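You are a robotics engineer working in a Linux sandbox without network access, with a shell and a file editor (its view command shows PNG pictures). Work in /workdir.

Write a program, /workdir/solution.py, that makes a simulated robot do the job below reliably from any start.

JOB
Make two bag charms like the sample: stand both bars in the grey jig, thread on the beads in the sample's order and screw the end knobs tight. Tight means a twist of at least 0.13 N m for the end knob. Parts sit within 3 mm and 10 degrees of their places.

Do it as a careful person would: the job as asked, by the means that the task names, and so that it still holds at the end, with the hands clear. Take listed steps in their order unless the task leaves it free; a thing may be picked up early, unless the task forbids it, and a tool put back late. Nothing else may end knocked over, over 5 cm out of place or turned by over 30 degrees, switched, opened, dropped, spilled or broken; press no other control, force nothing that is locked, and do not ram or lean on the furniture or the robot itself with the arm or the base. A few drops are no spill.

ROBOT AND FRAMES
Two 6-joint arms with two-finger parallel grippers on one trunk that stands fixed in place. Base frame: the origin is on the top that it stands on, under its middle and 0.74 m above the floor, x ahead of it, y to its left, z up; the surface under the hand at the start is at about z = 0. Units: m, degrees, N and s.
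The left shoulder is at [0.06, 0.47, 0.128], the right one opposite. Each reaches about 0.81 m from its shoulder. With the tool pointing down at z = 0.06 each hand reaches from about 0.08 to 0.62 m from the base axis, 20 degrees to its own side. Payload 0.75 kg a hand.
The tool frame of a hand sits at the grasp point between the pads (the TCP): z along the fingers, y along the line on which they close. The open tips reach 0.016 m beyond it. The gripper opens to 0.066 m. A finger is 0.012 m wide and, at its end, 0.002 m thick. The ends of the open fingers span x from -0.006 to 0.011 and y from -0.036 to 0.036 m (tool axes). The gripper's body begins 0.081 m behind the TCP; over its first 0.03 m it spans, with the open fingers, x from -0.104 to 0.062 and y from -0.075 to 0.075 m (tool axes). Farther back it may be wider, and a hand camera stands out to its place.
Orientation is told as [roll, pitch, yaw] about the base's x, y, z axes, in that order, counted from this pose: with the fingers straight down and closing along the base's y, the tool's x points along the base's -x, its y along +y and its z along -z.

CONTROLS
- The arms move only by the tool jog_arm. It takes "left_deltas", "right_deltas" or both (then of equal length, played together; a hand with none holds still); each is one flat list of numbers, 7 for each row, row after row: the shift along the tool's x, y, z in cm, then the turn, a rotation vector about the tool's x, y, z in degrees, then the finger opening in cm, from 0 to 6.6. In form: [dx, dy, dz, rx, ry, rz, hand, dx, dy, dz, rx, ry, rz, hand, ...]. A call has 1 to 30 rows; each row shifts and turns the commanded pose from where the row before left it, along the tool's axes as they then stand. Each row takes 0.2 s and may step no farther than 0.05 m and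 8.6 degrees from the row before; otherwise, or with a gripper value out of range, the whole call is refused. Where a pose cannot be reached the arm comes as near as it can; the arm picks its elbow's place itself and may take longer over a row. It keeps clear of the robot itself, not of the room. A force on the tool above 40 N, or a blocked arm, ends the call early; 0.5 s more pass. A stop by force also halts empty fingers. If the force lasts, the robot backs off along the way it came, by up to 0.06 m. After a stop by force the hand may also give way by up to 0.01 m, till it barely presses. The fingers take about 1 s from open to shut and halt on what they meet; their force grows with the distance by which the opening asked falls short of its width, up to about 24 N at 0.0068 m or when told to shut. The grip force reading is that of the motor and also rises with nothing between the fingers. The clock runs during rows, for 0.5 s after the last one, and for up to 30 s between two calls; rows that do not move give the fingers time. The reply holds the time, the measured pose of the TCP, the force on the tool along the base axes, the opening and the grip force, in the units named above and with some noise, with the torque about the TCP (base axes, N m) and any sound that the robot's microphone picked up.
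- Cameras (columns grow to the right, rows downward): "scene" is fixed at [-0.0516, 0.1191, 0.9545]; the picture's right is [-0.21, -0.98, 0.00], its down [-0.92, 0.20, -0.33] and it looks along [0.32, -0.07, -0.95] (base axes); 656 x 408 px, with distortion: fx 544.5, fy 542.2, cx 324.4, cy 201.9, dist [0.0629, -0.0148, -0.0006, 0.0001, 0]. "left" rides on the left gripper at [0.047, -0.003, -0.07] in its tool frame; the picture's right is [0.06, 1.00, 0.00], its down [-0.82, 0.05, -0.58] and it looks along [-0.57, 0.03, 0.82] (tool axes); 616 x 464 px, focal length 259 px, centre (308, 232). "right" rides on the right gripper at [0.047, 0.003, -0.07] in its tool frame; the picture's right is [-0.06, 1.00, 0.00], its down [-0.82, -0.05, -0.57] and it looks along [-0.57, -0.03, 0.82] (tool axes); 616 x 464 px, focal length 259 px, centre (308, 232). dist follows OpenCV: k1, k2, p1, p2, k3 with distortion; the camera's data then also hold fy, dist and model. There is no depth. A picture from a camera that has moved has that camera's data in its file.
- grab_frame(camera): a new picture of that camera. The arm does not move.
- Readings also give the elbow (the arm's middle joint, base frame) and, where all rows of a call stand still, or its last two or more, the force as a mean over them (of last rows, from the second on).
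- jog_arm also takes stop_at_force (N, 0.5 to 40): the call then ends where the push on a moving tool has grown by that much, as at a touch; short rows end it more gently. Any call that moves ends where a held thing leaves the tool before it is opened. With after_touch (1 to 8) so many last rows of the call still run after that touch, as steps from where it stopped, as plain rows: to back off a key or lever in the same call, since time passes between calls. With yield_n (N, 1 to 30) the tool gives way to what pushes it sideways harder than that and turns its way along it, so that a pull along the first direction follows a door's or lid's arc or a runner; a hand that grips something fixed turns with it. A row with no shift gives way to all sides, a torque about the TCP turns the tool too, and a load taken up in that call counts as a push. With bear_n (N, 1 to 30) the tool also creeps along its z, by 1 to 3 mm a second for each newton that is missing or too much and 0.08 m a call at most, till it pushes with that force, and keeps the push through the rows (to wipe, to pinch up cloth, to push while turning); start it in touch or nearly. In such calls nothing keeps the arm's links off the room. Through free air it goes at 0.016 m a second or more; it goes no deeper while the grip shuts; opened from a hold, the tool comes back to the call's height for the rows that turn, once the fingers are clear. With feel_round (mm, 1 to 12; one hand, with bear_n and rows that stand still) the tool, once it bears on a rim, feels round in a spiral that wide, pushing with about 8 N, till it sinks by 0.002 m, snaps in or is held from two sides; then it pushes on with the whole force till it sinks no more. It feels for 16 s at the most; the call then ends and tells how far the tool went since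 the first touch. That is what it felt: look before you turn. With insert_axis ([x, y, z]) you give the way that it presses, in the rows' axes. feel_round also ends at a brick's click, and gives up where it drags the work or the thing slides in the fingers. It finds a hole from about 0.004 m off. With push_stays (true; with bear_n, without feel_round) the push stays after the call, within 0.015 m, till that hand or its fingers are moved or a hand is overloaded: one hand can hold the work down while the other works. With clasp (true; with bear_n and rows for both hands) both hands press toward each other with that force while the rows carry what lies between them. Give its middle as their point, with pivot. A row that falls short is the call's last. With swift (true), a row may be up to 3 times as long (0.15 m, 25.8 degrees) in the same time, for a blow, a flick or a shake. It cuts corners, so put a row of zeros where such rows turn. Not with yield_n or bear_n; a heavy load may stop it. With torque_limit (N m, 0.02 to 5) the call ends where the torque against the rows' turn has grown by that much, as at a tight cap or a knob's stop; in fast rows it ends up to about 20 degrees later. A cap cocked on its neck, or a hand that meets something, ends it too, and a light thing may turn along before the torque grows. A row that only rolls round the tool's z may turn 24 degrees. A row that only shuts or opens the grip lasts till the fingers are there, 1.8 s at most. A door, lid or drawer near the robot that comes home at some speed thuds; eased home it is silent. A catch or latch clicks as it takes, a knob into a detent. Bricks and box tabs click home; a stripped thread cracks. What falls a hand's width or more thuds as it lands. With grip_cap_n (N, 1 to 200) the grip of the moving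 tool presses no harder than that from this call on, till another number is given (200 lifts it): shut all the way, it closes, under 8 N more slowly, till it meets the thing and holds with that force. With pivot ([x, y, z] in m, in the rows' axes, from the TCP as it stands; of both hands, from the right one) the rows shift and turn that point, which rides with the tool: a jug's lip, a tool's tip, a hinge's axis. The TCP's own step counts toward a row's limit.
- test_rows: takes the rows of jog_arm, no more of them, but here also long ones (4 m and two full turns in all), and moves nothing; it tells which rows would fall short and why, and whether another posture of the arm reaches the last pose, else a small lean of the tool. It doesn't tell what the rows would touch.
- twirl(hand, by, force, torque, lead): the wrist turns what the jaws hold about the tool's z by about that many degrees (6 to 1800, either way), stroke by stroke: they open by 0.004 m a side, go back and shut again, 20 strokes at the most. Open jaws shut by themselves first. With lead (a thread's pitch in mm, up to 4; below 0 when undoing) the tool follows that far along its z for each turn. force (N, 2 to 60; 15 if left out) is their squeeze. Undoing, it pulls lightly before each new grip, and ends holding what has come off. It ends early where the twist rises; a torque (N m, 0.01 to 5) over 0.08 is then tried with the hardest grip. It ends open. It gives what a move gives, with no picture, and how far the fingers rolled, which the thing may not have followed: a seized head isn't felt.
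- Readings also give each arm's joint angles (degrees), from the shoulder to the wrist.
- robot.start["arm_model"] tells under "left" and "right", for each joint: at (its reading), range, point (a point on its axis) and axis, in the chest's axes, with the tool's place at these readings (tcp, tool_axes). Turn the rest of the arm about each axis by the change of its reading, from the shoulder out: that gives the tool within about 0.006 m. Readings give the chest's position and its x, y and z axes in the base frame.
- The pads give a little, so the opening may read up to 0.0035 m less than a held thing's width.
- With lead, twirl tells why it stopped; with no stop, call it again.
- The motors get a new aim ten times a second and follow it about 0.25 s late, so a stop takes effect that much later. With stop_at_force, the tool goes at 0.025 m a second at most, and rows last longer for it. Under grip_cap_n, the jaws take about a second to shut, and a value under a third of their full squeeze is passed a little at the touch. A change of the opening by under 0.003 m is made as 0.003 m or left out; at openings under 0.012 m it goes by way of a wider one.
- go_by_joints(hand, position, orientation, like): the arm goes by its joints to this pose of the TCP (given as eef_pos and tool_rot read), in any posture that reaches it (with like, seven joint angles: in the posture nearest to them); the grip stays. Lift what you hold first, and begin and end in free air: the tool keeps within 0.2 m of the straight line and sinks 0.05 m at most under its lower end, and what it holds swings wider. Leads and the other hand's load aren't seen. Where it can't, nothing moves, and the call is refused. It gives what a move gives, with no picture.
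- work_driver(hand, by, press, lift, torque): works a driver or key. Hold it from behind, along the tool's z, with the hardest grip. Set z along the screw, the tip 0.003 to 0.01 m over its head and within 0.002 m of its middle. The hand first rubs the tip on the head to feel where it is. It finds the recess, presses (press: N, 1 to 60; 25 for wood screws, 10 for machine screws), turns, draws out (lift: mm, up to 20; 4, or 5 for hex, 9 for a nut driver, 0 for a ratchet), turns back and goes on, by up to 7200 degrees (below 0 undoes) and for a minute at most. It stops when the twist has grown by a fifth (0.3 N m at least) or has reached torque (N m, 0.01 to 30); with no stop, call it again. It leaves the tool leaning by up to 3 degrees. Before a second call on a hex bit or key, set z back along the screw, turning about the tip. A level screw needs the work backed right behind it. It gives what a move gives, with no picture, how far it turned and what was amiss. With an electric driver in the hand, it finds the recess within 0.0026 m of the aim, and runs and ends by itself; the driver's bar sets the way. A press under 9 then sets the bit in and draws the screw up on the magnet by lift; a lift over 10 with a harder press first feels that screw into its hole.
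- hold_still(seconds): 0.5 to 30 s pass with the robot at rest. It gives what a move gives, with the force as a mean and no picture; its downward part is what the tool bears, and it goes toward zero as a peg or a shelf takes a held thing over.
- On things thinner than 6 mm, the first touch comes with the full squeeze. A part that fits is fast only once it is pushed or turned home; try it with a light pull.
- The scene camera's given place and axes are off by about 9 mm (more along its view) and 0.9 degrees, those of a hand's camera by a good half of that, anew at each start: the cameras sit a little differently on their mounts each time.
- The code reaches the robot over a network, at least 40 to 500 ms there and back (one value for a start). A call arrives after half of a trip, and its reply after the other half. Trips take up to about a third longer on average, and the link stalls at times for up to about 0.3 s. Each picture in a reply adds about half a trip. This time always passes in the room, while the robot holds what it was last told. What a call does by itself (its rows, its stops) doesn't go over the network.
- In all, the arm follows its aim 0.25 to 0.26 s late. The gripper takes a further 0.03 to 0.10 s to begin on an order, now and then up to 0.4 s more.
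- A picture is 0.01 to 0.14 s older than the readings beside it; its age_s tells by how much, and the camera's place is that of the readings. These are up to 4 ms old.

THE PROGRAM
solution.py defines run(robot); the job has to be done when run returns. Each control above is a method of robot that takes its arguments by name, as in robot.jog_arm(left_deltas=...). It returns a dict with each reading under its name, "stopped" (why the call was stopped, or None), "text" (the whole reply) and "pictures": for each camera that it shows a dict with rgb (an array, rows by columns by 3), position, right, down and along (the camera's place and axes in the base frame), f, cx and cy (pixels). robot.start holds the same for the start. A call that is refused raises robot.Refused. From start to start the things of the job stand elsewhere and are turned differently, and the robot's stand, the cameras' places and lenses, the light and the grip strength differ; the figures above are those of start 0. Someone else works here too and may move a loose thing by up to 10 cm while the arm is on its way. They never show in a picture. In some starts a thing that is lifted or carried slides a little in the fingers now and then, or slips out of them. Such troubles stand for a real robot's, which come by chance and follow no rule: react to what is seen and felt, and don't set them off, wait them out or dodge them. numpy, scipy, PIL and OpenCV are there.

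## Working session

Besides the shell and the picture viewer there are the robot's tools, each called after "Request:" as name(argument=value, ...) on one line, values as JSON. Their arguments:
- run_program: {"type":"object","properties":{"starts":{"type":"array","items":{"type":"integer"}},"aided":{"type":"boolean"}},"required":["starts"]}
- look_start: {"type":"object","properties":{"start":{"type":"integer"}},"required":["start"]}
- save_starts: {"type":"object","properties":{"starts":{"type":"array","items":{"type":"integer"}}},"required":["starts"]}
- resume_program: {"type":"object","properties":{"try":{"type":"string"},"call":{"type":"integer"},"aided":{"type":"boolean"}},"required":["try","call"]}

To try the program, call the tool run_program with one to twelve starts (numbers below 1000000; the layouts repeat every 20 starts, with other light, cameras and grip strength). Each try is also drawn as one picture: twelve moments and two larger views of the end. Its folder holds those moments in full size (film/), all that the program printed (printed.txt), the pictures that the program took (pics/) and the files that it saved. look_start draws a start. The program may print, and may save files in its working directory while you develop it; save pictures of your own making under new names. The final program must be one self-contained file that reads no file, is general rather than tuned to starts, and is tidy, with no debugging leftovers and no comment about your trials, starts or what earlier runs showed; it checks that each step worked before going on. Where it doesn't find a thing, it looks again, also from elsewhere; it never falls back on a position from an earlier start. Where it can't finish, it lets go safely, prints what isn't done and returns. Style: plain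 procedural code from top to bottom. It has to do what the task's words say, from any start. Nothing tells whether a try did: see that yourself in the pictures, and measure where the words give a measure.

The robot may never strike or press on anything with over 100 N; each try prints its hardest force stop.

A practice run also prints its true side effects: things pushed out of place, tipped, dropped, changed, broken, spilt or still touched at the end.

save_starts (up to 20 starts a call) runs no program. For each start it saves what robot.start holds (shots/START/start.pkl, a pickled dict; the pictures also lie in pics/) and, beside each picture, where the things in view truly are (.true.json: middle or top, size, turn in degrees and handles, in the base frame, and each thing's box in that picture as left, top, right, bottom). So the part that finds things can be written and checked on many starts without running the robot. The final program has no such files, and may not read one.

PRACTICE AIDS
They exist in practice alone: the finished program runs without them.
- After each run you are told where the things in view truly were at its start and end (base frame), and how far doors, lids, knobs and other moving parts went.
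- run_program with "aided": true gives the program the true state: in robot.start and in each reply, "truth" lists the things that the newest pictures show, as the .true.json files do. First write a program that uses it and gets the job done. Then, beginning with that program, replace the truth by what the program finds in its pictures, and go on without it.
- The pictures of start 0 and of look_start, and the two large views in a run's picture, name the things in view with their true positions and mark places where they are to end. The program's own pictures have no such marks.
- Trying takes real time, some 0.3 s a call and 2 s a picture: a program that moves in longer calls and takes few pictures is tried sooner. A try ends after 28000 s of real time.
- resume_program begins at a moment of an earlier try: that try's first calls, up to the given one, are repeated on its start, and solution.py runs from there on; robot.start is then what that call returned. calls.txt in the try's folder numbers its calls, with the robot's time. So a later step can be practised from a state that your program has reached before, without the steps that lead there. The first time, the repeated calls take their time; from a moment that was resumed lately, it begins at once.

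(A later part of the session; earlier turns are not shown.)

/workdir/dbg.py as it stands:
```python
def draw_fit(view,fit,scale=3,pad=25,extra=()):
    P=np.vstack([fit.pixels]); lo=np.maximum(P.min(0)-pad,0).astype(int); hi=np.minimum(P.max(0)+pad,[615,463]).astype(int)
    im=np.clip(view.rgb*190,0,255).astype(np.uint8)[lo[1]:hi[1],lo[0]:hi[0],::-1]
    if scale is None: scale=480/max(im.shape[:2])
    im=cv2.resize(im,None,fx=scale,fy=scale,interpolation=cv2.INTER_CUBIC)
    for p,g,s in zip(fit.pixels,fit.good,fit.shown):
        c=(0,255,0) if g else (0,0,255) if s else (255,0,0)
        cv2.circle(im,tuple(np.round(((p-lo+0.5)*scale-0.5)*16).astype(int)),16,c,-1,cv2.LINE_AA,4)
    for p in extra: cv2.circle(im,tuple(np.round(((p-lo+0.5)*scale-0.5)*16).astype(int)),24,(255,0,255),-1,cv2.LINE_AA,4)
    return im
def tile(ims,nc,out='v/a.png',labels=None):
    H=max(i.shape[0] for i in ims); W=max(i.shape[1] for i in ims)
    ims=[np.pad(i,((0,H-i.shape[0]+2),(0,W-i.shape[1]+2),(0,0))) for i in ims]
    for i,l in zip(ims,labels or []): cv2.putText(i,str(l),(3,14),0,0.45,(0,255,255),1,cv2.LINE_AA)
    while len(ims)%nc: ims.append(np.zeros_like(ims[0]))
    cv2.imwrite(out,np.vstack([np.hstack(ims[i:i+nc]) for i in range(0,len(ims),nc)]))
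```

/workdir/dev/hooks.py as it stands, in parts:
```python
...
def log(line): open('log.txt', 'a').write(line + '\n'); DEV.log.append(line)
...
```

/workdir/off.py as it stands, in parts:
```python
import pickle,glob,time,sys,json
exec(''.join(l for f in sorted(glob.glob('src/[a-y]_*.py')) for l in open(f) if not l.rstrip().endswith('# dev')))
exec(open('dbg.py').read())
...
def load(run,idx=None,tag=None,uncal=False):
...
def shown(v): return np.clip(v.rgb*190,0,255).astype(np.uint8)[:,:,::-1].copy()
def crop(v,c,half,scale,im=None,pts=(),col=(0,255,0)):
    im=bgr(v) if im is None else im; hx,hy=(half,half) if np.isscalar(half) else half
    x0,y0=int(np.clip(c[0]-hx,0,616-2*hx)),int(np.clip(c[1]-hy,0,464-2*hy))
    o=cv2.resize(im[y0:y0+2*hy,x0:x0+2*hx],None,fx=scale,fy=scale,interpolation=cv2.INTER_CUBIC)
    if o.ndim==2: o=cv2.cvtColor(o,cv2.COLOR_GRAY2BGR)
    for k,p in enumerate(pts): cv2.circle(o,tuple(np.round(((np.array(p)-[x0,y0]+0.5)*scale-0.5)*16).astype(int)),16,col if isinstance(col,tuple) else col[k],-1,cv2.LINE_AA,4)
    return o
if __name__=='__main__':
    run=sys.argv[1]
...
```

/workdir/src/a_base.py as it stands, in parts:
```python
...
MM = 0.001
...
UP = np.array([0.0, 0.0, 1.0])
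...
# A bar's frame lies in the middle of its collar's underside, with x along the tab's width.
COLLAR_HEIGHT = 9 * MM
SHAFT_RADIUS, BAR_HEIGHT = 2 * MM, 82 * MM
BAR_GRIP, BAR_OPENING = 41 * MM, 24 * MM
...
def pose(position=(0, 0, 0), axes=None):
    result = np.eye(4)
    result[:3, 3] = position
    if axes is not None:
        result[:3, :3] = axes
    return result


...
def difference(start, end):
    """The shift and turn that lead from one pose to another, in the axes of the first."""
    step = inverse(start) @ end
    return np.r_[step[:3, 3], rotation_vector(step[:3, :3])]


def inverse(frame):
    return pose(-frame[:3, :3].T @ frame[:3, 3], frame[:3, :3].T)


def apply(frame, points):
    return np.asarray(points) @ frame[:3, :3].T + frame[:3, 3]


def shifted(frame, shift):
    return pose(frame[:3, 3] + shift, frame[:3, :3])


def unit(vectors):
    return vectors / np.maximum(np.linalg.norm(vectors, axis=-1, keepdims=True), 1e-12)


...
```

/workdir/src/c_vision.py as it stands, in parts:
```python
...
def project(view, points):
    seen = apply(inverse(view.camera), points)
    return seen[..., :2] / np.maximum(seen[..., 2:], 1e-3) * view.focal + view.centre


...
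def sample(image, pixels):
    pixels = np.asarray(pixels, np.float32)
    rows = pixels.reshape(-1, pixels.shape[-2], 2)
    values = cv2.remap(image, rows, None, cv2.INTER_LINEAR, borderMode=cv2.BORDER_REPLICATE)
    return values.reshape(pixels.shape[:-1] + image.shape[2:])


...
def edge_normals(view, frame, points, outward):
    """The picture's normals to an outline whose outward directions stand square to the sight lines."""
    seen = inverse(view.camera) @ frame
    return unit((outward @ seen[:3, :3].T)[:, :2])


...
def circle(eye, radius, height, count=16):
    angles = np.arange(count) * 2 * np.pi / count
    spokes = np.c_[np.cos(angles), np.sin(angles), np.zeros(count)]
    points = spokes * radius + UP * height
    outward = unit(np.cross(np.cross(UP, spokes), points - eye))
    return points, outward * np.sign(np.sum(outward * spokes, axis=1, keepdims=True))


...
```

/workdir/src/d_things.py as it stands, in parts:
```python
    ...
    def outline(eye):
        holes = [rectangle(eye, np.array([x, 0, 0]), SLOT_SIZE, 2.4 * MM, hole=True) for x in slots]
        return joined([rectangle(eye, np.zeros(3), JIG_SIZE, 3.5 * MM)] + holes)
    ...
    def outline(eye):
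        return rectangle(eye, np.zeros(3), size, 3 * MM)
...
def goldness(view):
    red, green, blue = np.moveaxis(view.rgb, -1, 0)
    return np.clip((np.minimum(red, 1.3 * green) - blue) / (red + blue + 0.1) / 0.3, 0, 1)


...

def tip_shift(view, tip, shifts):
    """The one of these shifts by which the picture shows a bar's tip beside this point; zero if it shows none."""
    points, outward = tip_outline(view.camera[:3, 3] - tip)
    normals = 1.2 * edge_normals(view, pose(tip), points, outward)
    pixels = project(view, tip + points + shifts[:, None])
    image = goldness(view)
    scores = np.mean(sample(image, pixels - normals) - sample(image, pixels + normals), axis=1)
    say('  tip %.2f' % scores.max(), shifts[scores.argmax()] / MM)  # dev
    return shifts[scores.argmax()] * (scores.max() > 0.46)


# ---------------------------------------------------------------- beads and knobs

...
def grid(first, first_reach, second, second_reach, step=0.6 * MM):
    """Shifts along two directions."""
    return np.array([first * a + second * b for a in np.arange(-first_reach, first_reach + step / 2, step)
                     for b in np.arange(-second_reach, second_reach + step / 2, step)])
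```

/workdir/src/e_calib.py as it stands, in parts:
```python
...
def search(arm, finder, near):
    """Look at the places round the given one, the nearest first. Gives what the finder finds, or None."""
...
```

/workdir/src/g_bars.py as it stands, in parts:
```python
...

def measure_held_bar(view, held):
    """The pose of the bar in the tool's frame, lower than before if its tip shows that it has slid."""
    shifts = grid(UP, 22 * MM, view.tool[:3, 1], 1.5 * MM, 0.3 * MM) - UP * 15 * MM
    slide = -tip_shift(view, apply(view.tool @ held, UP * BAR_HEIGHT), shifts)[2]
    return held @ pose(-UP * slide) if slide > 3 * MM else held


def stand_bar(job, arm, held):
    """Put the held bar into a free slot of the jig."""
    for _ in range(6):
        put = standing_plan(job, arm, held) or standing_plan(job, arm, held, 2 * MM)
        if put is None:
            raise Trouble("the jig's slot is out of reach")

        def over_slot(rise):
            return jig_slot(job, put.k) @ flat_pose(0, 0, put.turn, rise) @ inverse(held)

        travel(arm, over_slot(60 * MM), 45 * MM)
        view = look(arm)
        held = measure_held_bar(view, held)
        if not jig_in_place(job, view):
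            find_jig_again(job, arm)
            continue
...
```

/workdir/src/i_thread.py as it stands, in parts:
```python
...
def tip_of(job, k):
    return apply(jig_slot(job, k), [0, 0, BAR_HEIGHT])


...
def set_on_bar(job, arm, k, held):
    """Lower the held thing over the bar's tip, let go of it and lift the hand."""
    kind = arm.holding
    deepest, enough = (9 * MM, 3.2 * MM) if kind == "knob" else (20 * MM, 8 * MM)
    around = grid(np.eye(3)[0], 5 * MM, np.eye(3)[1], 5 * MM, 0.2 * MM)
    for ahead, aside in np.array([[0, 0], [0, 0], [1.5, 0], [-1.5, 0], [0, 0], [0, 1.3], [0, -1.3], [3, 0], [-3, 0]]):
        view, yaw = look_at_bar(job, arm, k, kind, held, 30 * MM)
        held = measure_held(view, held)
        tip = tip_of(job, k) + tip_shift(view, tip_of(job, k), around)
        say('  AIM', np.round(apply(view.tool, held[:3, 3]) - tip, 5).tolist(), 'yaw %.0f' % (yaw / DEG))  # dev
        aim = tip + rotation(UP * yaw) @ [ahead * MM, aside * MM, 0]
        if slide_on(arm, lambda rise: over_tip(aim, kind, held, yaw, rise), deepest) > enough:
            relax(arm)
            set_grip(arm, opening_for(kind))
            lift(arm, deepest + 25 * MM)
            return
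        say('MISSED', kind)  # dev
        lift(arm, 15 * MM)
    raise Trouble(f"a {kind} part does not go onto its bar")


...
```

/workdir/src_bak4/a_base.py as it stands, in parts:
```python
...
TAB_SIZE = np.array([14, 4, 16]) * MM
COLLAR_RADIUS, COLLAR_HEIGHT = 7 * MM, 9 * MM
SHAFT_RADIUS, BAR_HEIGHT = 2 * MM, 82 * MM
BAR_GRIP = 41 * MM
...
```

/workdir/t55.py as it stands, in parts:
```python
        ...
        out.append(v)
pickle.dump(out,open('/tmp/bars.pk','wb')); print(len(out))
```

View /workdir/v/a.png

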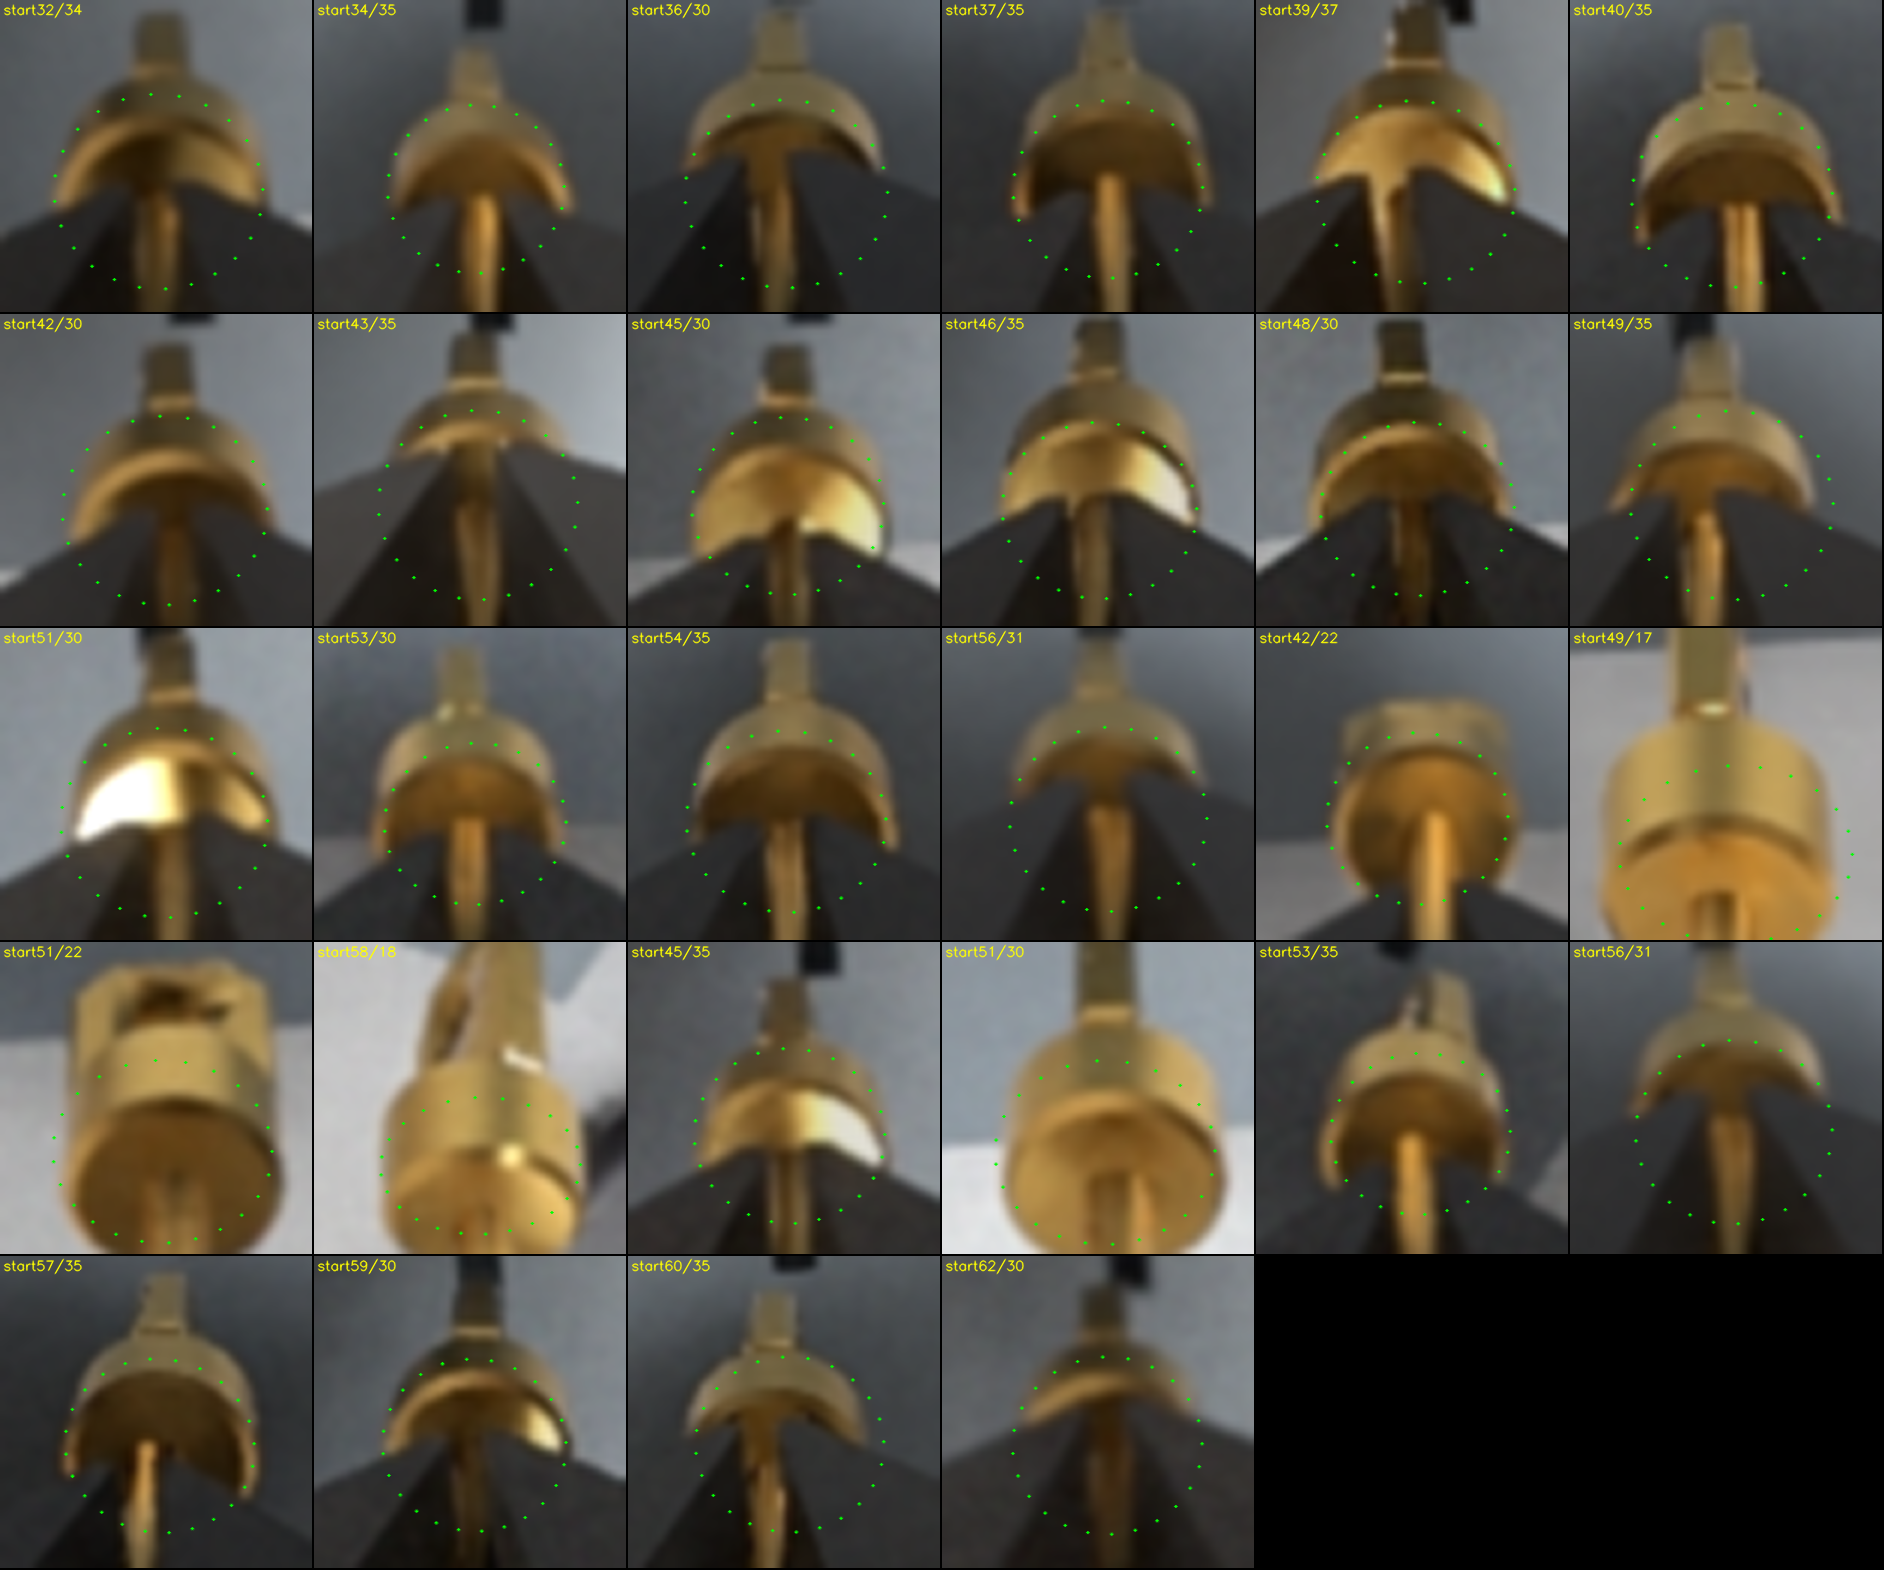

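```bash
cd /workdir && python - <<'EOF'
def sub(path, old, new):
    s = open(path).read()
    assert s.count(old) == 1, (path, old[:50], s.count(old))
    open(path, 'w').write(s.replace(old, new))
sub('src/a_base.py', 'COLLAR_HEIGHT = 9 * MM\n', 'COLLAR_RADIUS, COLLAR_HEIGHT = 7 * MM, 9 * MM\n')
s=open('src/d_things.py').read()
a=s.index('def tip_shift('); b=s.index('# ---------------------------------------------------------------- beads and knobs')
s=s[:a]+'''def collar_outline(eye):
    """The near side of the lower rim of a bar's collar."""
    points, outward = circle(eye, COLLAR_RADIUS, 0, 48)
    near = unit(points) @ unit(eye * [1, 1, 0]) > 0.3
    return points[near], outward[near]


def gold_shift(view, outline, place, shifts, least):
    """The one of these shifts by which the picture shows this golden outline beside the place, or None."""
    points, outward = outline(view.camera[:3, 3] - place)
    normals = 1.2 * edge_normals(view, pose(place), points, outward)
    pixels = project(view, place + points + shifts[:, None])
    image = goldness(view)
    scores = np.mean(sample(image, pixels - normals) - sample(image, pixels + normals), axis=1)
    say('  ' + outline.__name__[:-8] + ' %.2f' % scores.max(), shifts[scores.argmax()] / MM)  # dev
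    return shifts[scores.argmax()] if scores.max() > least else None


'''+s[b:]
open('src/d_things.py','w').write(s)
s=open('src/g_bars.py').read()
a=s.index('def measure_held_bar('); b=s.index('def stand_bar(')
s=s[:a]+'''def measure_held_bar(view, held):
    """The pose of the bar in the tool's frame, as the picture shows it.

    The collar gives a line of sight. The bar is put on that line at its old height, unless its tip shows a slide.
    """
    bar, side = view.tool @ held, view.tool[:3, 1]
    sight = unit(bar[:3, 3] - view.camera[:3, 3])
    shifts = grid(np.cross(sight, side), 8 * MM, side, 2.5 * MM, 0.2 * MM)
    shift = gold_shift(view, collar_outline, bar[:3, 3], shifts, 0.2)
    if shift is None:
        return held
    down = (bar[:3, 3] + shift - view.camera[:3, 3]) / (view.camera[2, 3] - bar[2, 3] - shift[2])
    bar = shifted(bar, shift + down * shift[2])
    shifts = grid(down, 16 * MM, side, 2.5 * MM, 0.3 * MM) + down * 8 * MM
    slide = gold_shift(view, tip_outline, apply(bar, UP * BAR_HEIGHT), shifts, 0.4)
    if slide is not None and abs(slide[2]) > 3 * MM:
        bar = shifted(bar, -down * slide[2])
    say('  held bar', difference(view.tool @ held, bar)[:3] / MM)  # dev
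    return inverse(view.tool) @ bar


'''+s[b:]
open('src/g_bars.py','w').write(s)
sub('src/i_thread.py','''        tip = tip_of(job, k) + tip_shift(view, tip_of(job, k), around)
''','''        shift = gold_shift(view, tip_outline, tip_of(job, k), around, 0.46)
        tip = tip_of(job, k) + (0 if shift is None else shift)
''')
EOF
cat > t57.py <<'EOF'
import sys; sys.argv=['x']
exec(open('off.py').read().split("if __name__")[0].replace(" if not l.rstrip().endswith('# dev')",""))
LOG=[]
def say(*a): LOG.append(' '.join(map(str,a)))
V=pickle.load(open('/tmp/bars.pk','rb'))
for v in V:
    LOG.clear(); h=measure_held_bar(v,v.held)
    if v.first or '62' in v.name: print(v.name[:3],v.name[9:],' '.join(l.split('[')[0] for l in LOG[:1]),LOG[1].split('[')[0]+LOG[1].split()[-1] if len(LOG)>1 else '',(h[:3,3]-v.held[:3,3]).round(4)/MM)
EOF
python t57.py
```

```text
038 32/34   collar 0.45    tip 0.68 ] [-1.3  0.5  0. ]
038 32/39   collar 0.45    tip 0.71 ] [-1.3  0.5  0. ]
038 34/30   collar 0.52    tip 0.76 ] [-2.6  0.1 -0. ]
038 34/35   collar 0.37    tip 0.71 ] [-1.3  0.1  0. ]
038 35/30   collar 0.41    tip 0.53 ] [ 1.3  0.1 -0. ]
038 35/35   collar 0.43    tip 0.38 ] [0.7 0.3 0. ]
038 36/30   collar 0.38    tip 0.67 ] [-0.  -0.3  0. ]
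038 36/35   collar 0.38    tip 0.58 ] [-0.2 -0.3 -0. ]
039 37/30   collar 0.39    tip 0.51 ] [-2.4  0.3 -0. ]
039 37/35   collar 0.38    tip 0.35 ] [-2.   0.3  0. ]
039 38/30   collar 0.42    tip 0.77 ] [-1.9 -0.9 -0. ]
039 38/35   collar 0.42    tip 0.71 ] [-2.4 -0.9 -0. ]
039 39/37   collar 0.50    tip 0.66 ] [-0.   0.1  0. ]
039 39/42   collar 0.53    tip 0.58 ] [-0.2  0.1 -0. ]
039 40/30   collar 0.40    tip 0.60 ] [-1.1  0.3  0. ]
039 40/35   collar 0.40    tip 0.52 ] [-3.3  0.2  5.2]
039 41/30   collar 0.39    tip 0.72 ] [-0.7  0.1 -0. ]
039 41/35   collar 0.38    tip 0.45 -0.39] [-0.7  0.1 -0. ]
039 42/30   collar 0.46    tip 0.52 ] [-2.2  0.7 -0. ]
039 42/35   collar 0.47    tip 0.80 ] [-0.2  0.7 -0. ]
039 43/30   collar 0.52    tip 0.70 ] [-1.3 -0.5 -0. ]
039 43/35   collar 0.43    tip 0.73 ] [-0.6  0.3 -0. ]
039 44/31   collar 0.45    tip 0.57 ] [0.4 1.1 0. ]
039 44/36   collar 0.45    tip 0.70 ] [0.6 1.1 0. ]
049 45/30   collar 0.45    tip 0.66 ] [-1.8  0.3 -0. ]
049 45/35   collar 0.46    tip 0.64 ] [-1.5  0.3 -0. ]
049 46/30   collar 0.48    tip 0.65 ] [0.7 0.3 0. ]
049 46/35   collar 0.48    tip 0.71 ] [0.4 0.3 0. ]
049 47/30   collar 0.49    tip 0.62 -0.41] [-1.3 -0.3 -0. ]
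049 47/35   collar 0.50    tip 0.64 ] [-1.1 -0.3 -0. ]
049 48/30   collar 0.52    tip 0.55 ] [ 0.2 -0.5 -0. ]
049 48/35   collar 0.54    tip 0.76 ] [ 0.2 -0.5  0. ]
049 49/30   collar 0.37    tip 0.68 ] [-1.1 -1.7 -0. ]
049 49/35   collar 0.39    tip 0.60 ] [-1.1 -1.3 -0. ]
049 50/30   collar 0.45    tip 0.74 ] [-3.  -1.2 -0. ]
049 50/35   collar 0.48    tip 0.70 ] [-1.9 -0.5 -0. ]
049 51/30   collar 0.49    tip 0.56 -0.41] [-0.9  0.9  0. ]
049 52/31   collar 0.47    tip 0.70 ] [-0.4  0.7 -0. ]
049 52/36   collar 0.48    tip 0.77 ] [-0.6  0.9 -0. ]
049 53/30   collar 0.42    tip 0.52 ] [ 0.2 -0.7  0. ]
049 53/35   collar 0.42    tip 0.51 ] [-9.  -0.9 20.9]
049 54/30   collar 0.49    tip 0.55 ] [-2.3  0.3  4. ]
049 54/35   collar 0.41    tip 0.61 ] [ 0.   0.5 -0. ]
049 55/30   collar 0.40    tip 0.59 ] [-0.7 -0.1 -0. ]
049 55/35   collar 0.39    tip 0.58 ] [-0.7 -0.1  0. ]
049 56/31   collar 0.34    tip 0.63 ] [ 0.2 -0.1  0. ]
049 56/36   collar 0.36    tip 0.74 ] [-2.4 -0.3 -0. ]
054 42/17   collar 0.53    tip 0.44 ] [-4.1  0.8 13.3]
054 42/22   collar 0.44    tip 0.62 ] [0.9 0.9 0. ]
054 47/17   collar 0.39    tip 0.37 ] [ 0.5 -0.1 -0.3]
054 47/22   collar 0.51    tip 0.56 ] [1.5 0.1 0. ]
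054 49/17   collar 0.53    tip 0.44 ] [-1.7 -1.2  0.9]
054 49/22   collar 0.53    tip 0.61 ] [ 0.7 -0.9  0. ]
054 51/17   collar 0.48    tip 0.36 ] [ 6.2 -0.3 -3.5]
054 51/22   collar 0.58    tip 0.48 ] [-4.1  0.2 21.9]
054 53/17   collar 0.46    tip 0.36 -24.08] [ 8.7  0.7 -5. ]
054 53/22   collar 0.62    tip 0.61 ] [ 1.5 -0.7  0. ]
054 58/18   collar 0.45    tip 0.59 ] [-13.6  -0.8  35.3]
054 58/23   collar 0.57    tip 0.49 ] [ 0.4 -0.3 10.3]
055 45/30   collar 0.45    tip 0.65 ] [-1.5  0.3 -0. ]
055 45/35   collar 0.46    tip 0.76 ] [-2.   0.1 -0. ]
055 47/30   collar 0.48    tip 0.64 ] [-1.5 -0.1 -0. ]
055 47/35   collar 0.49    tip 0.63 ] [-1.1 -0.1 -0. ]
055 51/30   collar 0.54    tip 0.43 ] [-4.1  0.5  8. ]
055 51/35   collar 0.49    tip 0.62 -0.11] [-1.3  0.7  0. ]
055 53/30   collar 0.42    tip 0.51 ] [ 0.2 -0.7  0. ]
055 53/35   collar 0.43    tip 0.58 ] [ 0.2 -0.1 -0. ]
055 54/30   collar 0.41    tip 0.64 ] [ 0.2  0.7 -0. ]
055 54/35   collar 0.48    tip 0.56 ] [-0.4  0.9 -0. ]
055 56/31   collar 0.36    tip 0.78 ] [-2.  -0.5 -0. ]
055 56/36   collar 0.40    tip 0.72 ] [-3.6 -0.5  3.4]
055 57/30   collar 0.42    tip 0.65 ] [-0.2  0.1 -0. ]
055 57/35   collar 0.41    tip 0.48 ] [ 0.2  0.1 -0. ]
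055 58/30   collar 0.46    tip 0.71 ] [-2.2 -0.5 -0. ]
055 58/35   collar 0.50    tip 0.63 ] [-1.8 -0.5 -0. ]
055 59/30   collar 0.48    tip 0.76 ] [-0.6  0.7 -0. ]
055 59/35   collar 0.49    tip 0.68 ] [-1.3  0.5 -0. ]
055 60/30   collar 0.40    tip 0.35 ] [-1.3 -1.3 -0. ]
055 60/35   collar 0.39    tip 0.64 ] [-1.3 -1.3  0. ]
055 61/30   collar 0.42    tip 0.69 ] [-2.2 -1.1 -0. ]
055 61/35   collar 0.41    tip 0.55 ] [-2.2 -1.1  0. ]
055 62/30   collar 0.43    tip 0.58 ] [-1.5  0.3 -0. ]
055 62/31   collar 0.41    tip 0.58 ] [-1.7  0.1 -0. ]
055 62/35   collar 0.60    tip 0.56 ] [ 5.4 -0.1  0.1]
055 62/36   collar 0.63    tip 0.45 ] [ 5.6 -0.1  0. ]
055 62/37   collar 0.57    tip 0.62 ] [ 4.8 -0.1  0. ]
055 62/38   collar 0.59    tip 0.57 ] [ 5.2 -0.1  0. ]
```

```bash
cd /workdir && cat > t58.py <<'EOF'
import sys,re; sys.argv=['x']
exec(open('off.py').read().split("if __name__")[0])
V=pickle.load(open('/tmp/bars.pk','rb')); D=[]
for v in V:
    if v.first: continue
    run,k=v.name.split('/')
    L=[l for l in open('runs/'+run+'/log.txt') if re.match(r'\[\d+ \d+s v%s\]'%k,l)]
    num=lambda l:[float(x) for x in re.search(r'up \[(.*?)\]',l).group(1).split()]
    a=[num(l) for l in L if '  in miss' in l]; b=[num(l) for l in L if 'bar in miss' in l]
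    if not a or not b: continue
    bar, side = v.tool @ v.held, v.tool[:3, 1]
    sight = unit(bar[:3, 3] - v.camera[:3, 3]); fw=np.cross(side,UP)
    s=gold_shift(v, collar_outline, bar[:3, 3], grid(fw, 8 * MM, side, 2.5 * MM, 0.2 * MM), 0.2)/MM
    D.append([s@fw,s@side,*a[0],*b[0]])
    if a[0][2]>2.5 or abs(s@fw-1)>1.8: print(v.name,np.round(D[-1],1))
D=np.array(D); ok=np.abs(D[:,7])<3
print(len(D),'mean',D[ok].mean(0),'std',D[ok].std(0))
for i,j in((0,2),(0,5),(1,3),(1,6)): print(i,j,np.polyfit(D[ok,i],D[ok,j],1),np.corrcoef(D[ok,i],D[ok,j])[0,1])
EOF
python t58.py
```

```text
038_start34/36 [ 3.4  0.7 -1.3 -0.6 -2.7 -1.3 -0.1 -0.7]
038_start35/36 [-0.6  0.5  0.6  0.3  2.5  0.6  0.2 -0.3]
039_start38/31 [ 1.8 -0.9 -0.8  0.8  4.5  0.2 -1.3 -0.4]
039_start38/36 [ 2.2 -1.1  2.6  0.4  4.3  0.8 -1.3 -0.4]
039_start40/31 [ 3.8  0.5 -0.5  0.1  0.9 -0.3  0.3  0. ]
039_start41/31 [ 2.8 -0.1 -0.5  0.8  4.3 -0.3 -1.2 -0.7]
039_start41/36 [ 3.   0.1  0.3  1.   4.8  0.2 -0.3  0.1]
039_start42/31 [ 3.4  0.3 -0.  -0.3  2.1 -0.9 -0.2  1.7]
039_start44/37 [ 0.2  0.9 -0.5 -1.9  5.3  0.3  0.3 -0. ]
049_start45/31 [ 3.2 -0.3 -0.3 -0.4  0.7  0.3  0.7 -0.2]
049_start49/31 [ 3.2 -1.9 -0.3  0.4 -1.2  0.4  0.7 -0.5]
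049_start49/36 [ 3.6 -1.9  0.2  1.3  2.2  2.6 -0.2  5. ]
049_start50/31 [ 3.  -1.1 -0.5  0.2  0.4  0.4 -0.1  0.5]
049_start50/36 [ 3.2 -1.1  1.3 -0.8  4.5  0.4  0.2 -0.3]
049_start52/37 [ 1.2  0.5  2.4 -0.9  4.3  1.6  0.4 -0.4]
049_start53/31 [ 3.  -0.7  0.2  0.3  0.7  0.8  0.4 -0.6]
054_start42/23 [-1.2  0.9 -0.4 -0.6  0.5  0.2 -0.4 -1. ]
054_start47/23 [-1.8 -0.3 -0.2  0.   0.8 -0.5 -0.1  0. ]
054_start49/23 [-1.  -0.9  0.4  0.3  2.2 -0.2 -0.6  0.6]
054_start51/18 [-6.8 -0.9  0.2  0.4 -0.8 -0.1  0.3  0.4]
054_start51/23 [-3.   0.9 -0.6  0.5 -1.3 -0.3  0.2 -0. ]
054_start53/23 [-1.4 -0.7 -0.1 -0.4 -0.5 -0.1 -0.6 -0.1]
054_start58/19 [ 3.  -0.1  1.2 -1.6  3.9  3.1  0.2 -1.2]
054_start58/24 [-3.8  0.1  0.4  1.   1.4  0.5  0.1 -0.7]
055_start45/31 [ 3.2 -0.3  0.4 -1.2  3.5  3.   0.6 -2. ]
055_start47/36 [ 1.4 -0.3  0.2  1.5  4.5 -0.7 -1.  -0.6]
055_start51/36 [ 1.6  0.3 -0.2 -0.1  2.5  2.6  1.1 -1.1]
055_start54/31 [ 2.6  0.9 -0.4  1.3  4.   2.5 -1.8 -1.2]
055_start57/31 [ 3.  -0.5  0.4 -0.4  1.7  0.6 -0.2 -0.4]
055_start58/31 [ 2.4 -0.5  1.9  0.3  2.9  2.9  0.1 -0.6]
055_start59/36 [ 1.2  0.3  1.6 -2.3  4.2  1.7  0.9 -1. ]
055_start60/31 [ 3.6 -1.5 -0.9  0.8  0.1 -1.   0.2  1.3]
055_start61/31 [ 4.8 -1.3 -1.   0.6 -0.6 -1.1  0.9 -1.2]
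055_start61/36 [ 4.8 -1.1 -2.2  1.  -0.2 -1.8  1.2  0.6]
055_start62/31 [ 1.6  0.1  0.9 -1.5  4.8 -0.4 -0.2  0.3]
055_start62/36 [-5.6 -0.1  1.2 -0.8  4.1  1.  -0.1 13.3]
055_start62/38 [-5.  -0.1  0.4 -2.1  2.9  3.3 -3.6  6.6]
84 mean [ 1.34 -0.17  0.09  0.02  1.23  0.24 -0.   -0.12] std [1.82 0.63 0.78 0.74 1.85 0.9  0.6  0.77]
0 2 [-0.04  0.14] -0.08568136610330628
0 5 [0.03 0.2 ] 0.06670991728506838
1 3 [-0.2  -0.01] -0.16650207154477747
1 6 [-0.04 -0.01] -0.04526396642497519
```

```bash
cd /workdir && awk '/v62\]/,/v80\]/' runs/055_start47/log.txt | grep -v " at 1[29]" | cut -c1-170 | head -120
```

```text
[237 309s v62]    blue fit 0.91 c1.00 s0.80 [ 0.28  0.96 -2.04] 
[237 309s v62]       dz 0.0 size dz -2.0
[239 311s v63]    blue fit 0.75 c1.00 s0.71 [ 1.01 -0.88 -2.44] 
[239 311s v63]       dz 0.1 size dz -2.4
[239 311s v63]  grasp miss out/side/up [ 0.91 -2.01 15.97] rot [ 0.3 -0.2 -0.2] Fz 4.5 w 28.3
[242 313s v64]    blue fit 0.86 c1.00 s0.70 [ 1.36 -0.39 -1.71] 
[242 313s v64]       dz 0.3 size dz -1.7
[242 313s v64]  grasp miss out/side/up [-1.3  -0.97 -1.01] rot [0.1 0.3 0.4] Fz 2.3 w 28.3
[245 316s v65]   held 0.59 c1.00 s0.66 w 15.6 [-1.11  0.   11.45] [-1.07  0.13 -0.65] fit [ 0.08  0.35 -2.49  1.33] 
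[248 320s v66]   jig 0.93 n79 [-0.27 -0.04  0.02 -0.    0.02  0.04]
[248 320s v66]   held 0.79 c0.68 s0.75 w 15.4 [-0.04  0.13 12.1 ] [0.16 0.01 0.1 ] fit [ 1.63  0.28 -2.24 -1.35] 
[248 320s v66]   tip 0.59 [0.2 0.4 0. ]
[248 320s v66]   AIM [0.00081, -0.00385, 0.03852] yaw -69
[251 323s v66]  at 8.0 miss out/side/up [-0.02  0.85 -1.03] rot [-0.2  0.   0. ] Fz 4.9 w 15.6
[252 324s v66]  at 5.0 miss out/side/up [-0.13 -0.29 -1.54] rot [0.2 0.2 0.1] Fz 5.7 w 15.4
[253 325s v66]  at 0.0 miss out/side/up [0.31 1.35 0.27] rot [-0.2  0.  -0.4] Fz 4.7 w 15.6
[254 326s v66]  at -2.5 miss out/side/up [0.25 1.16 0.57] rot [-0.2 -0.1 -0.1] Fz 4.7 w 15.4
[255 327s v66]  at -5.0 miss out/side/up [-0.26 -0.47 -1.94] rot [0.3 0.  0.2] Fz 7.5 w 15.4
[256 328s v66]  at -12.0 miss out/side/up [ 0.44 -1.19  4.96] rot [ 0.1 -0.2  0.3] Fz 11.1 w 15.4
[256 328s v66] MISSED blue
[260 331s v67]   jig 0.96 n82 [-0.08 -0.05  0.04 -0.01  0.01 -0.05]
[260 331s v67]   held 0.77 c0.74 s0.74 w 15.6 [-0.19  0.14 12.  ] [ 0.01 -0.01  0.  ] fit [ 1.5   0.27 -2.37 -0.08] 
[260 331s v67]   tip 0.61 [0.8 0.2 0. ]
[260 331s v67]   AIM [-4e-05, -0.00349, 0.03699] yaw -69
[263 334s v67]  at 8.0 miss out/side/up [-0.76  0.09 -1.78] rot [0.3 0.3 0.1] Fz 5.0 w 15.4
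[264 335s v67]  at 2.5 miss out/side/up [-0.21  1.69 -2.97] rot [-0.2  0.  -0.4] Fz 3.5 w 15.6
[265 336s v67]  at -2.5 miss out/side/up [-0.27  0.41 -0.28] rot [ 0.2  0.3 -0.1] Fz 3.8 w 15.4
[266 337s v67]  at -5.0 miss out/side/up [1.04 0.97 0.53] rot [-0.1 -0.3 -0.1] Fz 1.2 w 15.4
[267 338s v67]  at -8.0 miss out/side/up [-0.13  0.13  1.03] rot [-0.3 -0.1 -0.1] Fz 6.8 w 15.4
[268 339s v67]  at -12.0 miss out/side/up [ 0.31 -1.77  4.63] rot [ 0.2 -0.3 -0.1] Fz 7.9 w 15.4
[269 340s v67]  at -19.0 miss out/side/up [ 4.82 -1.5  11.54] rot [ 0.1 -1.5  0.2] Fz 18.0 w 15.6
[269 340s v67] MISSED blue
[273 343s v68]   jig 0.96 n82 [ 0.31 -0.04  0.08 -0.01  0.01  0.02]
[273 343s v68]   held 0.77 c0.79 s0.74 w 15.4 [-0.2   0.12 12.  ] [0.04 0.01 0.03] fit [ 1.35  0.26 -2.06 -1.48] 
[273 343s v68]   tip 0.57 [ 0.8 -0.2  0. ]
[273 343s v68]   AIM [0.00104, -0.00328, 0.03546] yaw -69
[275 345s v68]  at 8.0 miss out/side/up [-0.67  0.49  0.07] rot [-0.1  0.1 -0.1] Fz 1.9 w 15.4
[276 346s v68]  at 5.0 miss out/side/up [-0.56 -0.1  -0.93] rot [-0.   0.   0.2] Fz 1.4 w 15.4
[277 347s v68]  at 2.5 miss out/side/up [-0.84  0.01  0.87] rot [-0.   0.1  0.2] Fz 1.2 w 15.4
[278 348s v68]  at 0.0 miss out/side/up [-0.25 -0.44  1.57] rot [ 0.1 -0.1  0. ] Fz 3.8 w 15.4
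[279 349s v68]  at -2.5 miss out/side/up [0.53 0.43 0.87] rot [-0.1  0.1 -0.4] Fz 3.6 w 15.4
[280 350s v68]  at -5.0 miss out/side/up [1.52 0.47 1.37] rot [-0.2 -0.3  0. ] Fz 2.2 w 15.4
[281 350s v68]  at -8.0 miss out/side/up [ 0.24 -0.11  1.07] rot [ 0.  -0.2  0.1] Fz 4.1 w 15.4
[282 351s v68]  at -12.0 miss out/side/up [ 1.75 -0.38  4.77] rot [ 0.  -0.7  0.1] Fz 12.1 w 15.4
[282 351s v68] MISSED blue
[285 353s v69]   jig 0.94 n81 [-0.07  0.04 -0.15  0.    0.02 -0.03]
[285 353s v69]   held 0.77 c0.79 s0.72 w 15.4 [-0.24  0.14 11.97] [ 0.   -0.01  0.  ] fit [ 1.33  0.24 -2.11 -1.32] 
[285 353s v69]   tip 0.56 [ 0.6 -0.2  0. ]
[285 353s v69]   AIM [-0.00023, -0.00133, 0.03693] yaw -69
[288 357s v69]  at 8.0 miss out/side/up [ 0.08  0.16 -0.57] rot [-0.1  0.  -0.1] Fz 4.2 w 15.4
[289 358s v69]  at 5.0 miss out/side/up [ 1.01 -0.53  0.24] rot [-0.1 -0.3 -0.3] Fz 4.4 w 15.4
[290 359s v69]  at 2.5 miss out/side/up [-0.13 -0.74 -0.67] rot [-0.1  0.   0.2] Fz 3.5 w 15.4
[291 360s v69]  at 0.0 miss out/side/up [-0.48 -0.82  1.03] rot [-0.1  0.   0.2] Fz 5.6 w 15.4
[292 361s v69]  at -2.5 miss out/side/up [-1.    0.02  1.43] rot [-0.1  0.1  0. ] Fz 5.0 w 15.4
[293 362s v69]  at -5.0 miss out/side/up [-0.64  0.09  1.62] rot [-0.1  0.1  0. ] Fz 5.5 w 15.4
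[294 362s v69]  at -8.0 miss out/side/up [ 0.36 -0.41  1.22] rot [ 0.  -0.3 -0.1] Fz 4.5 w 15.4
[295 363s v69]  at -12.0 miss out/side/up [ 2.46 -0.27  4.73] rot [ 0.1 -0.9 -0.2] Fz 11.9 w 15.4
[295 363s v69] MISSED blue
[299 366s v70]   jig 0.95 n81 [-0.11  0.06  0.03  0.    0.    0.01]
[299 366s v70]   held 0.73 c0.79 s0.72 w 15.4 [-0.24  0.12 11.97] [0.01 0.02 0.01] fit [ 1.25  0.26 -1.97 -0.37] 
[299 366s v70]   tip 0.53 [ 1.  -0.2  0. ]
[299 366s v70]   AIM [-0.00044, -0.00327, 0.03682] yaw -69
[302 370s v70]  at 8.0 miss out/side/up [ 0.32 -0.57  0.91] rot [-0.1 -0.1  0. ] Fz 4.1 w 15.4
[303 370s v70]  at 5.0 miss out/side/up [ 0.58 -0.79  0.2 ] rot [-0.1 -0.1  0. ] Fz 5.1 w 15.4
[304 371s v70]  at 2.5 miss out/side/up [ 0.17  0.34 -0.  ] rot [-0.1  0.  -0.1] Fz 4.3 w 15.4
[305 372s v70]  at 0.0 miss out/side/up [-0.24  0.39  1.49] rot [0.3 0.  0. ] Fz 4.8 w 15.4
[306 373s v70]  at -2.5 miss out/side/up [-0.15  2.5   0.79] rot [-0.3  0.  -0.4] Fz 4.3 w 15.4
[307 374s v70]  at -5.0 miss out/side/up [-0.46  0.57 -0.51] rot [ 0.2  0.  -0.2] Fz 4.0 w 15.4
[308 375s v70]  at -8.0 miss out/side/up [-0.53  0.92  1.28] rot [-0.   0.1  0.1] Fz 2.3 w 15.4
[309 376s v70]  at -12.0 miss out/side/up [ 2.97 -0.03  4.8 ] rot [-0.  -0.9  0.2] Fz 11.7 w 15.4
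[309 376s v70] MISSED blue
[314 380s v71]   jig 0.97 n83 [ 0.09 -0.03  0.03 -0.01  0.02  0.01]
[314 380s v71]   held 0.77 c0.78 s0.74 w 15.4 [-0.25  0.15 11.97] [-0.01 -0.01 -0.01] fit [ 1.33  0.24 -2.14 -0.56] 
[314 380s v71]   tip 0.53 [ 0.8 -0.2  0. ]
[314 380s v71]   AIM [-0.00048, -0.00133, 0.03703] yaw -69
[317 383s v71]  at 8.0 miss out/side/up [ 0.21 -0.16 -0.14] rot [0.2 0.  0.1] Fz 5.2 w 15.4
[318 384s v71]  at 5.0 miss out/side/up [-0.13  0.29 -0.94] rot [-0.   0.1  0.1] Fz 3.9 w 15.4
[319 385s v71]  at 2.5 miss out/side/up [ 0.65  0.62 -0.54] rot [-0.1 -0.2  0.1] Fz 4.0 w 15.4
[320 386s v71]  at 0.0 miss out/side/up [0.56 0.66 1.46] rot [-0.1 -0.1 -0.4] Fz 6.4 w 15.4
[321 387s v71]  at -2.5 miss out/side/up [2.37 0.05 3.77] rot [-0.1 -0.8 -0.1] Fz 13.8 w 15.4
[321 387s v71] MISSED blue
[324 389s v72]   jig 0.94 n81 [ 0.11 -0.08 -0.16 -0.01  0.02 -0.04]
[324 389s v72]   held 0.75 c0.79 s0.72 w 15.4 [-0.24  0.14 11.97] [ 0.01 -0.02  0.  ] fit [ 1.33  0.23 -2.1  -0.78] 
[324 389s v72]   tip 0.53 [ 0.8 -0.2  0. ]
[324 389s v72]   AIM [0.00071, -0.00182, 0.0359] yaw -69
[327 392s v72]  at 8.0 miss out/side/up [ 0.17 -0.72  1.14] rot [0. 0. 0.] Fz 5.1 w 15.4
[328 393s v72]  at 5.0 miss out/side/up [ 1.06 -0.96  0.63] rot [0. 0. 0.] Fz 5.1 w 15.4
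[329 394s v72]  at 2.5 miss out/side/up [-0.09 -0.95 -2.37] rot [0.1 0.1 0. ] Fz -0.2 w 15.4
[330 395s v72]  at -2.5 miss out/side/up [ 0.24 -0.98 -0.07] rot [ 0.1 -0.1  0.1] Fz 1.9 w 15.4
[331 396s v72]  at -5.0 miss out/side/up [-1.28  0.04 -0.78] rot [-0.1  0.1 -0.2] Fz 4.2 w 15.4
[332 397s v72]  at -8.0 miss out/side/up [-1.04 -0.17  1.12] rot [-0.1  0.2 -0.2] Fz 2.7 w 15.4
[333 398s v72]  at -12.0 miss out/side/up [ 0.82 -0.36  4.53] rot [ 0.  -0.3  0.1] Fz 7.7 w 15.4
[334 398s v72]  at -19.0 miss out/side/up [ 5.14 -0.88 11.24] rot [ 0.2 -1.6  0.2] Fz 18.4 w 15.4
[334 398s v72] MISSED blue
[338 402s v73]   jig 0.98 n84 [-0.17 -0.02  0.04 -0.    0.01  0.04]
[338 402s v73]   held 0.71 c0.86 s0.72 w 15.4 [-0.25  0.12 11.97] [0.01 0.01 0.01] fit [ 1.29  0.25 -2.01 -0.76] 
[338 402s v73]   tip 0.51 [ 0.6 -0.4  0. ]
[338 402s v73]   AIM [0.0006, -0.00143, 0.0367] yaw -69
[341 405s v73]  at 8.0 miss out/side/up [-0.65 -1.55 -0.4 ] rot [0.2 0.2 0. ] Fz 2.2 w 15.4
[342 406s v73]  at 5.0 miss out/side/up [-0.15 -0.03 -0.1 ] rot [-0.2  0.   0.1] Fz 3.2 w 15.4
[343 406s v73]  at 2.5 miss out/side/up [ 0.1  -1.63 -1.01] rot [0.4 0.  0.3] Fz 3.4 w 15.4
[344 407s v73]  at -2.5 miss out/side/up [2.3 0.4 2.7] rot [-0.2 -0.6  0. ] Fz 12.6 w 15.4
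[344 407s v73] MISSED blue
[348 410s v74]   jig 0.95 n82 [-0.1   0.2  -0.06 -0.01  0.03 -0.06]
[348 410s v74]   held 0.79 c0.84 s0.73 w 15.4 [-0.26  0.13 11.96] [-0.   -0.02 -0.  ] fit [ 1.33  0.24 -2.12 -1.3 ] 
[348 410s v74]   tip 0.57 [ 0.8 -0.2  0. ]
[348 410s v74]   AIM [-0.00014, -0.00103, 0.03701] yaw -69
[351 414s v74]  at 8.0 miss out/side/up [1.4  0.27 0.86] rot [-0.1 -0.1  0.2] Fz 1.6 w 15.4
[352 415s v74]  at 5.0 miss out/side/up [-0.42  0.77 -1.24] rot [-0.2  0.  -0.1] Fz 2.4 w 15.4
[353 416s v74]  at 0.0 miss out/side/up [ 0.21  0.4  -0.54] rot [-0.1 -0.2 -0.2] Fz 3.1 w 15.4
[354 416s v74]  at -2.5 miss out/side/up [-0.45  0.34 -0.15] rot [-0.1  0.1 -0.2] Fz 4.4 w 15.4
[355 417s v74]  at -5.0 miss out/side/up [-0.95  0.42 -0.45] rot [-0.1  0.2 -0.2] Fz 4.1 w 15.4
[356 418s v74]  at -8.0 miss out/side/up [-0.43 -0.22  1.35] rot [ 0.  -0.1  0.1] Fz 6.0 w 15.4
[357 419s v74]  at -12.0 miss out/side/up [ 1.31 -0.16  4.86] rot [ 0.  -0.6  0.2] Fz 9.5 w 15.4
[357 419s v74] MISSED blue
[358 420s v74] TROUBLE thread_bead a blue part does not go onto its bar [233.23  18.42 131.04]
[366 432s v74]   chose cost 0.32 room 12 {'yaw': -78, 'lean': 0}
[368 434s v75]    blue fit 0.96 c1.00 s0.77 [ 0.82  0.4  -2.14] 
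[368 434s v75]       dz 0.0 size dz -2.1
[370 436s v76]    blue fit 0.91 c1.00 s0.70 [ 0.58 -1.56 -2.46] 
```

```bash
cd /workdir && awk '/v76\]/,/v82\]/' runs/055_start47/log.txt | grep -v " at 1[29]" | cut -c1-170 | head -32; cat > t59.py <<'EOF'
import sys; sys.argv=['x']; exec(open('off.py').read().split("if __name__")[0])
V=load('055_start47',[61,63,64,65,66,70,74,75,77,78,79,80])
ims=[crop(v,(310,170),(60,80),4,im=shown(v)) for v in V.values()]
tile(ims,4,labels=['%d %s'%(k,v.tag[-25:]) for k,v in V.items()])
EOF
python t59.py
```

```text
[370 436s v76]    blue fit 0.91 c1.00 s0.70 [ 0.58 -1.56 -2.46] 
[370 436s v76]       dz 0.6 size dz -2.5
[370 436s v76]  grasp miss out/side/up [-2.44  0.23 17.56] rot [ 0.1 -0.  -0.1] Fz 3.9 w 30.5
[373 438s v77]    blue fit 0.70 c1.00 s0.70 [-0.15  0.29  0.06] 
[373 438s v77]       dz 0.3 size dz 0.6
[373 438s v77]  grasp miss out/side/up [ 0.67 -0.05 -1.24] rot [0.  0.2 0.1] Fz 1.3 w 30.5
[376 441s v78]   held 0.70 c1.00 s0.68 w 15.4 [ 1.39  0.   10.78] [0.25 0.15 0.17] fit [ 0.51  0.2  -0.24 -0.4 ] 
[379 445s v79]   jig 0.99 n82 [ 0.12 -0.2   0.02 -0.    0.    0.03]
[379 445s v79]   held 0.86 c0.81 s0.80 w 15.4 [ 1.14  0.15 10.6 ] [-0.04  0.06 -0.01] fit [ 0.45  0.16 -0.8  -1.4 ] 
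[379 445s v79]   tip 0.59 [0.2 0.2 0. ]
[379 445s v79]   AIM [0.00159, -0.00442, 0.03843] yaw -69
[382 448s v79]  at 5.0 miss out/side/up [ 0.26 -0.18  0.2 ] rot [-0.3  0.2 -0. ] Fz 1.2 w 15.4
[383 449s v79]  at 2.5 miss out/side/up [-0.11 -0.36 -0.6 ] rot [-0.3  0.1 -0. ] Fz 2.2 w 15.4
[384 450s v79]  at 0.0 miss out/side/up [0.83 0.14 1.5 ] rot [ 0.1 -0.3  0.1] Fz 3.0 w 15.4
[385 451s v79]  at -2.5 miss out/side/up [-0.25  0.87 -1.21] rot [-0.  -0.2  0.1] Fz 4.4 w 15.4
[386 452s v79]  at -8.0 miss out/side/up [-0.98  1.16  1.08] rot [-0.  -0.  -0.3] Fz 2.4 w 15.4
[387 453s v79]  at -12.0 miss out/side/up [0.04 0.43 2.49] rot [-0.  -0.2  0. ] Fz 4.4 w 15.4
[388 454s v79]  at -19.0 miss out/side/up [0.39 0.71 2.68] rot [-0.  -0.2  0. ] Fz 4.3 w 15.4
[393 458s v80]   jig 0.95 n81 [-0.09 -0.12 -0.11 -0.01 -0.01 -0.01]
[393 458s v80] THREADED blue 1.00
[393 458s v80]   chose cost 0.38 room 11 {'yaw': -48, 'lean': 0}
[395 461s v81]    teal fit 0.55 c1.00 s0.84 [-0.58  0.56  0.06] 
[395 461s v81]       dz -0.0 size dz 0.1
[397 463s v82]    teal fit 0.57 c1.00 s0.73 [ 0.36 -0.28 -0.13] 
```

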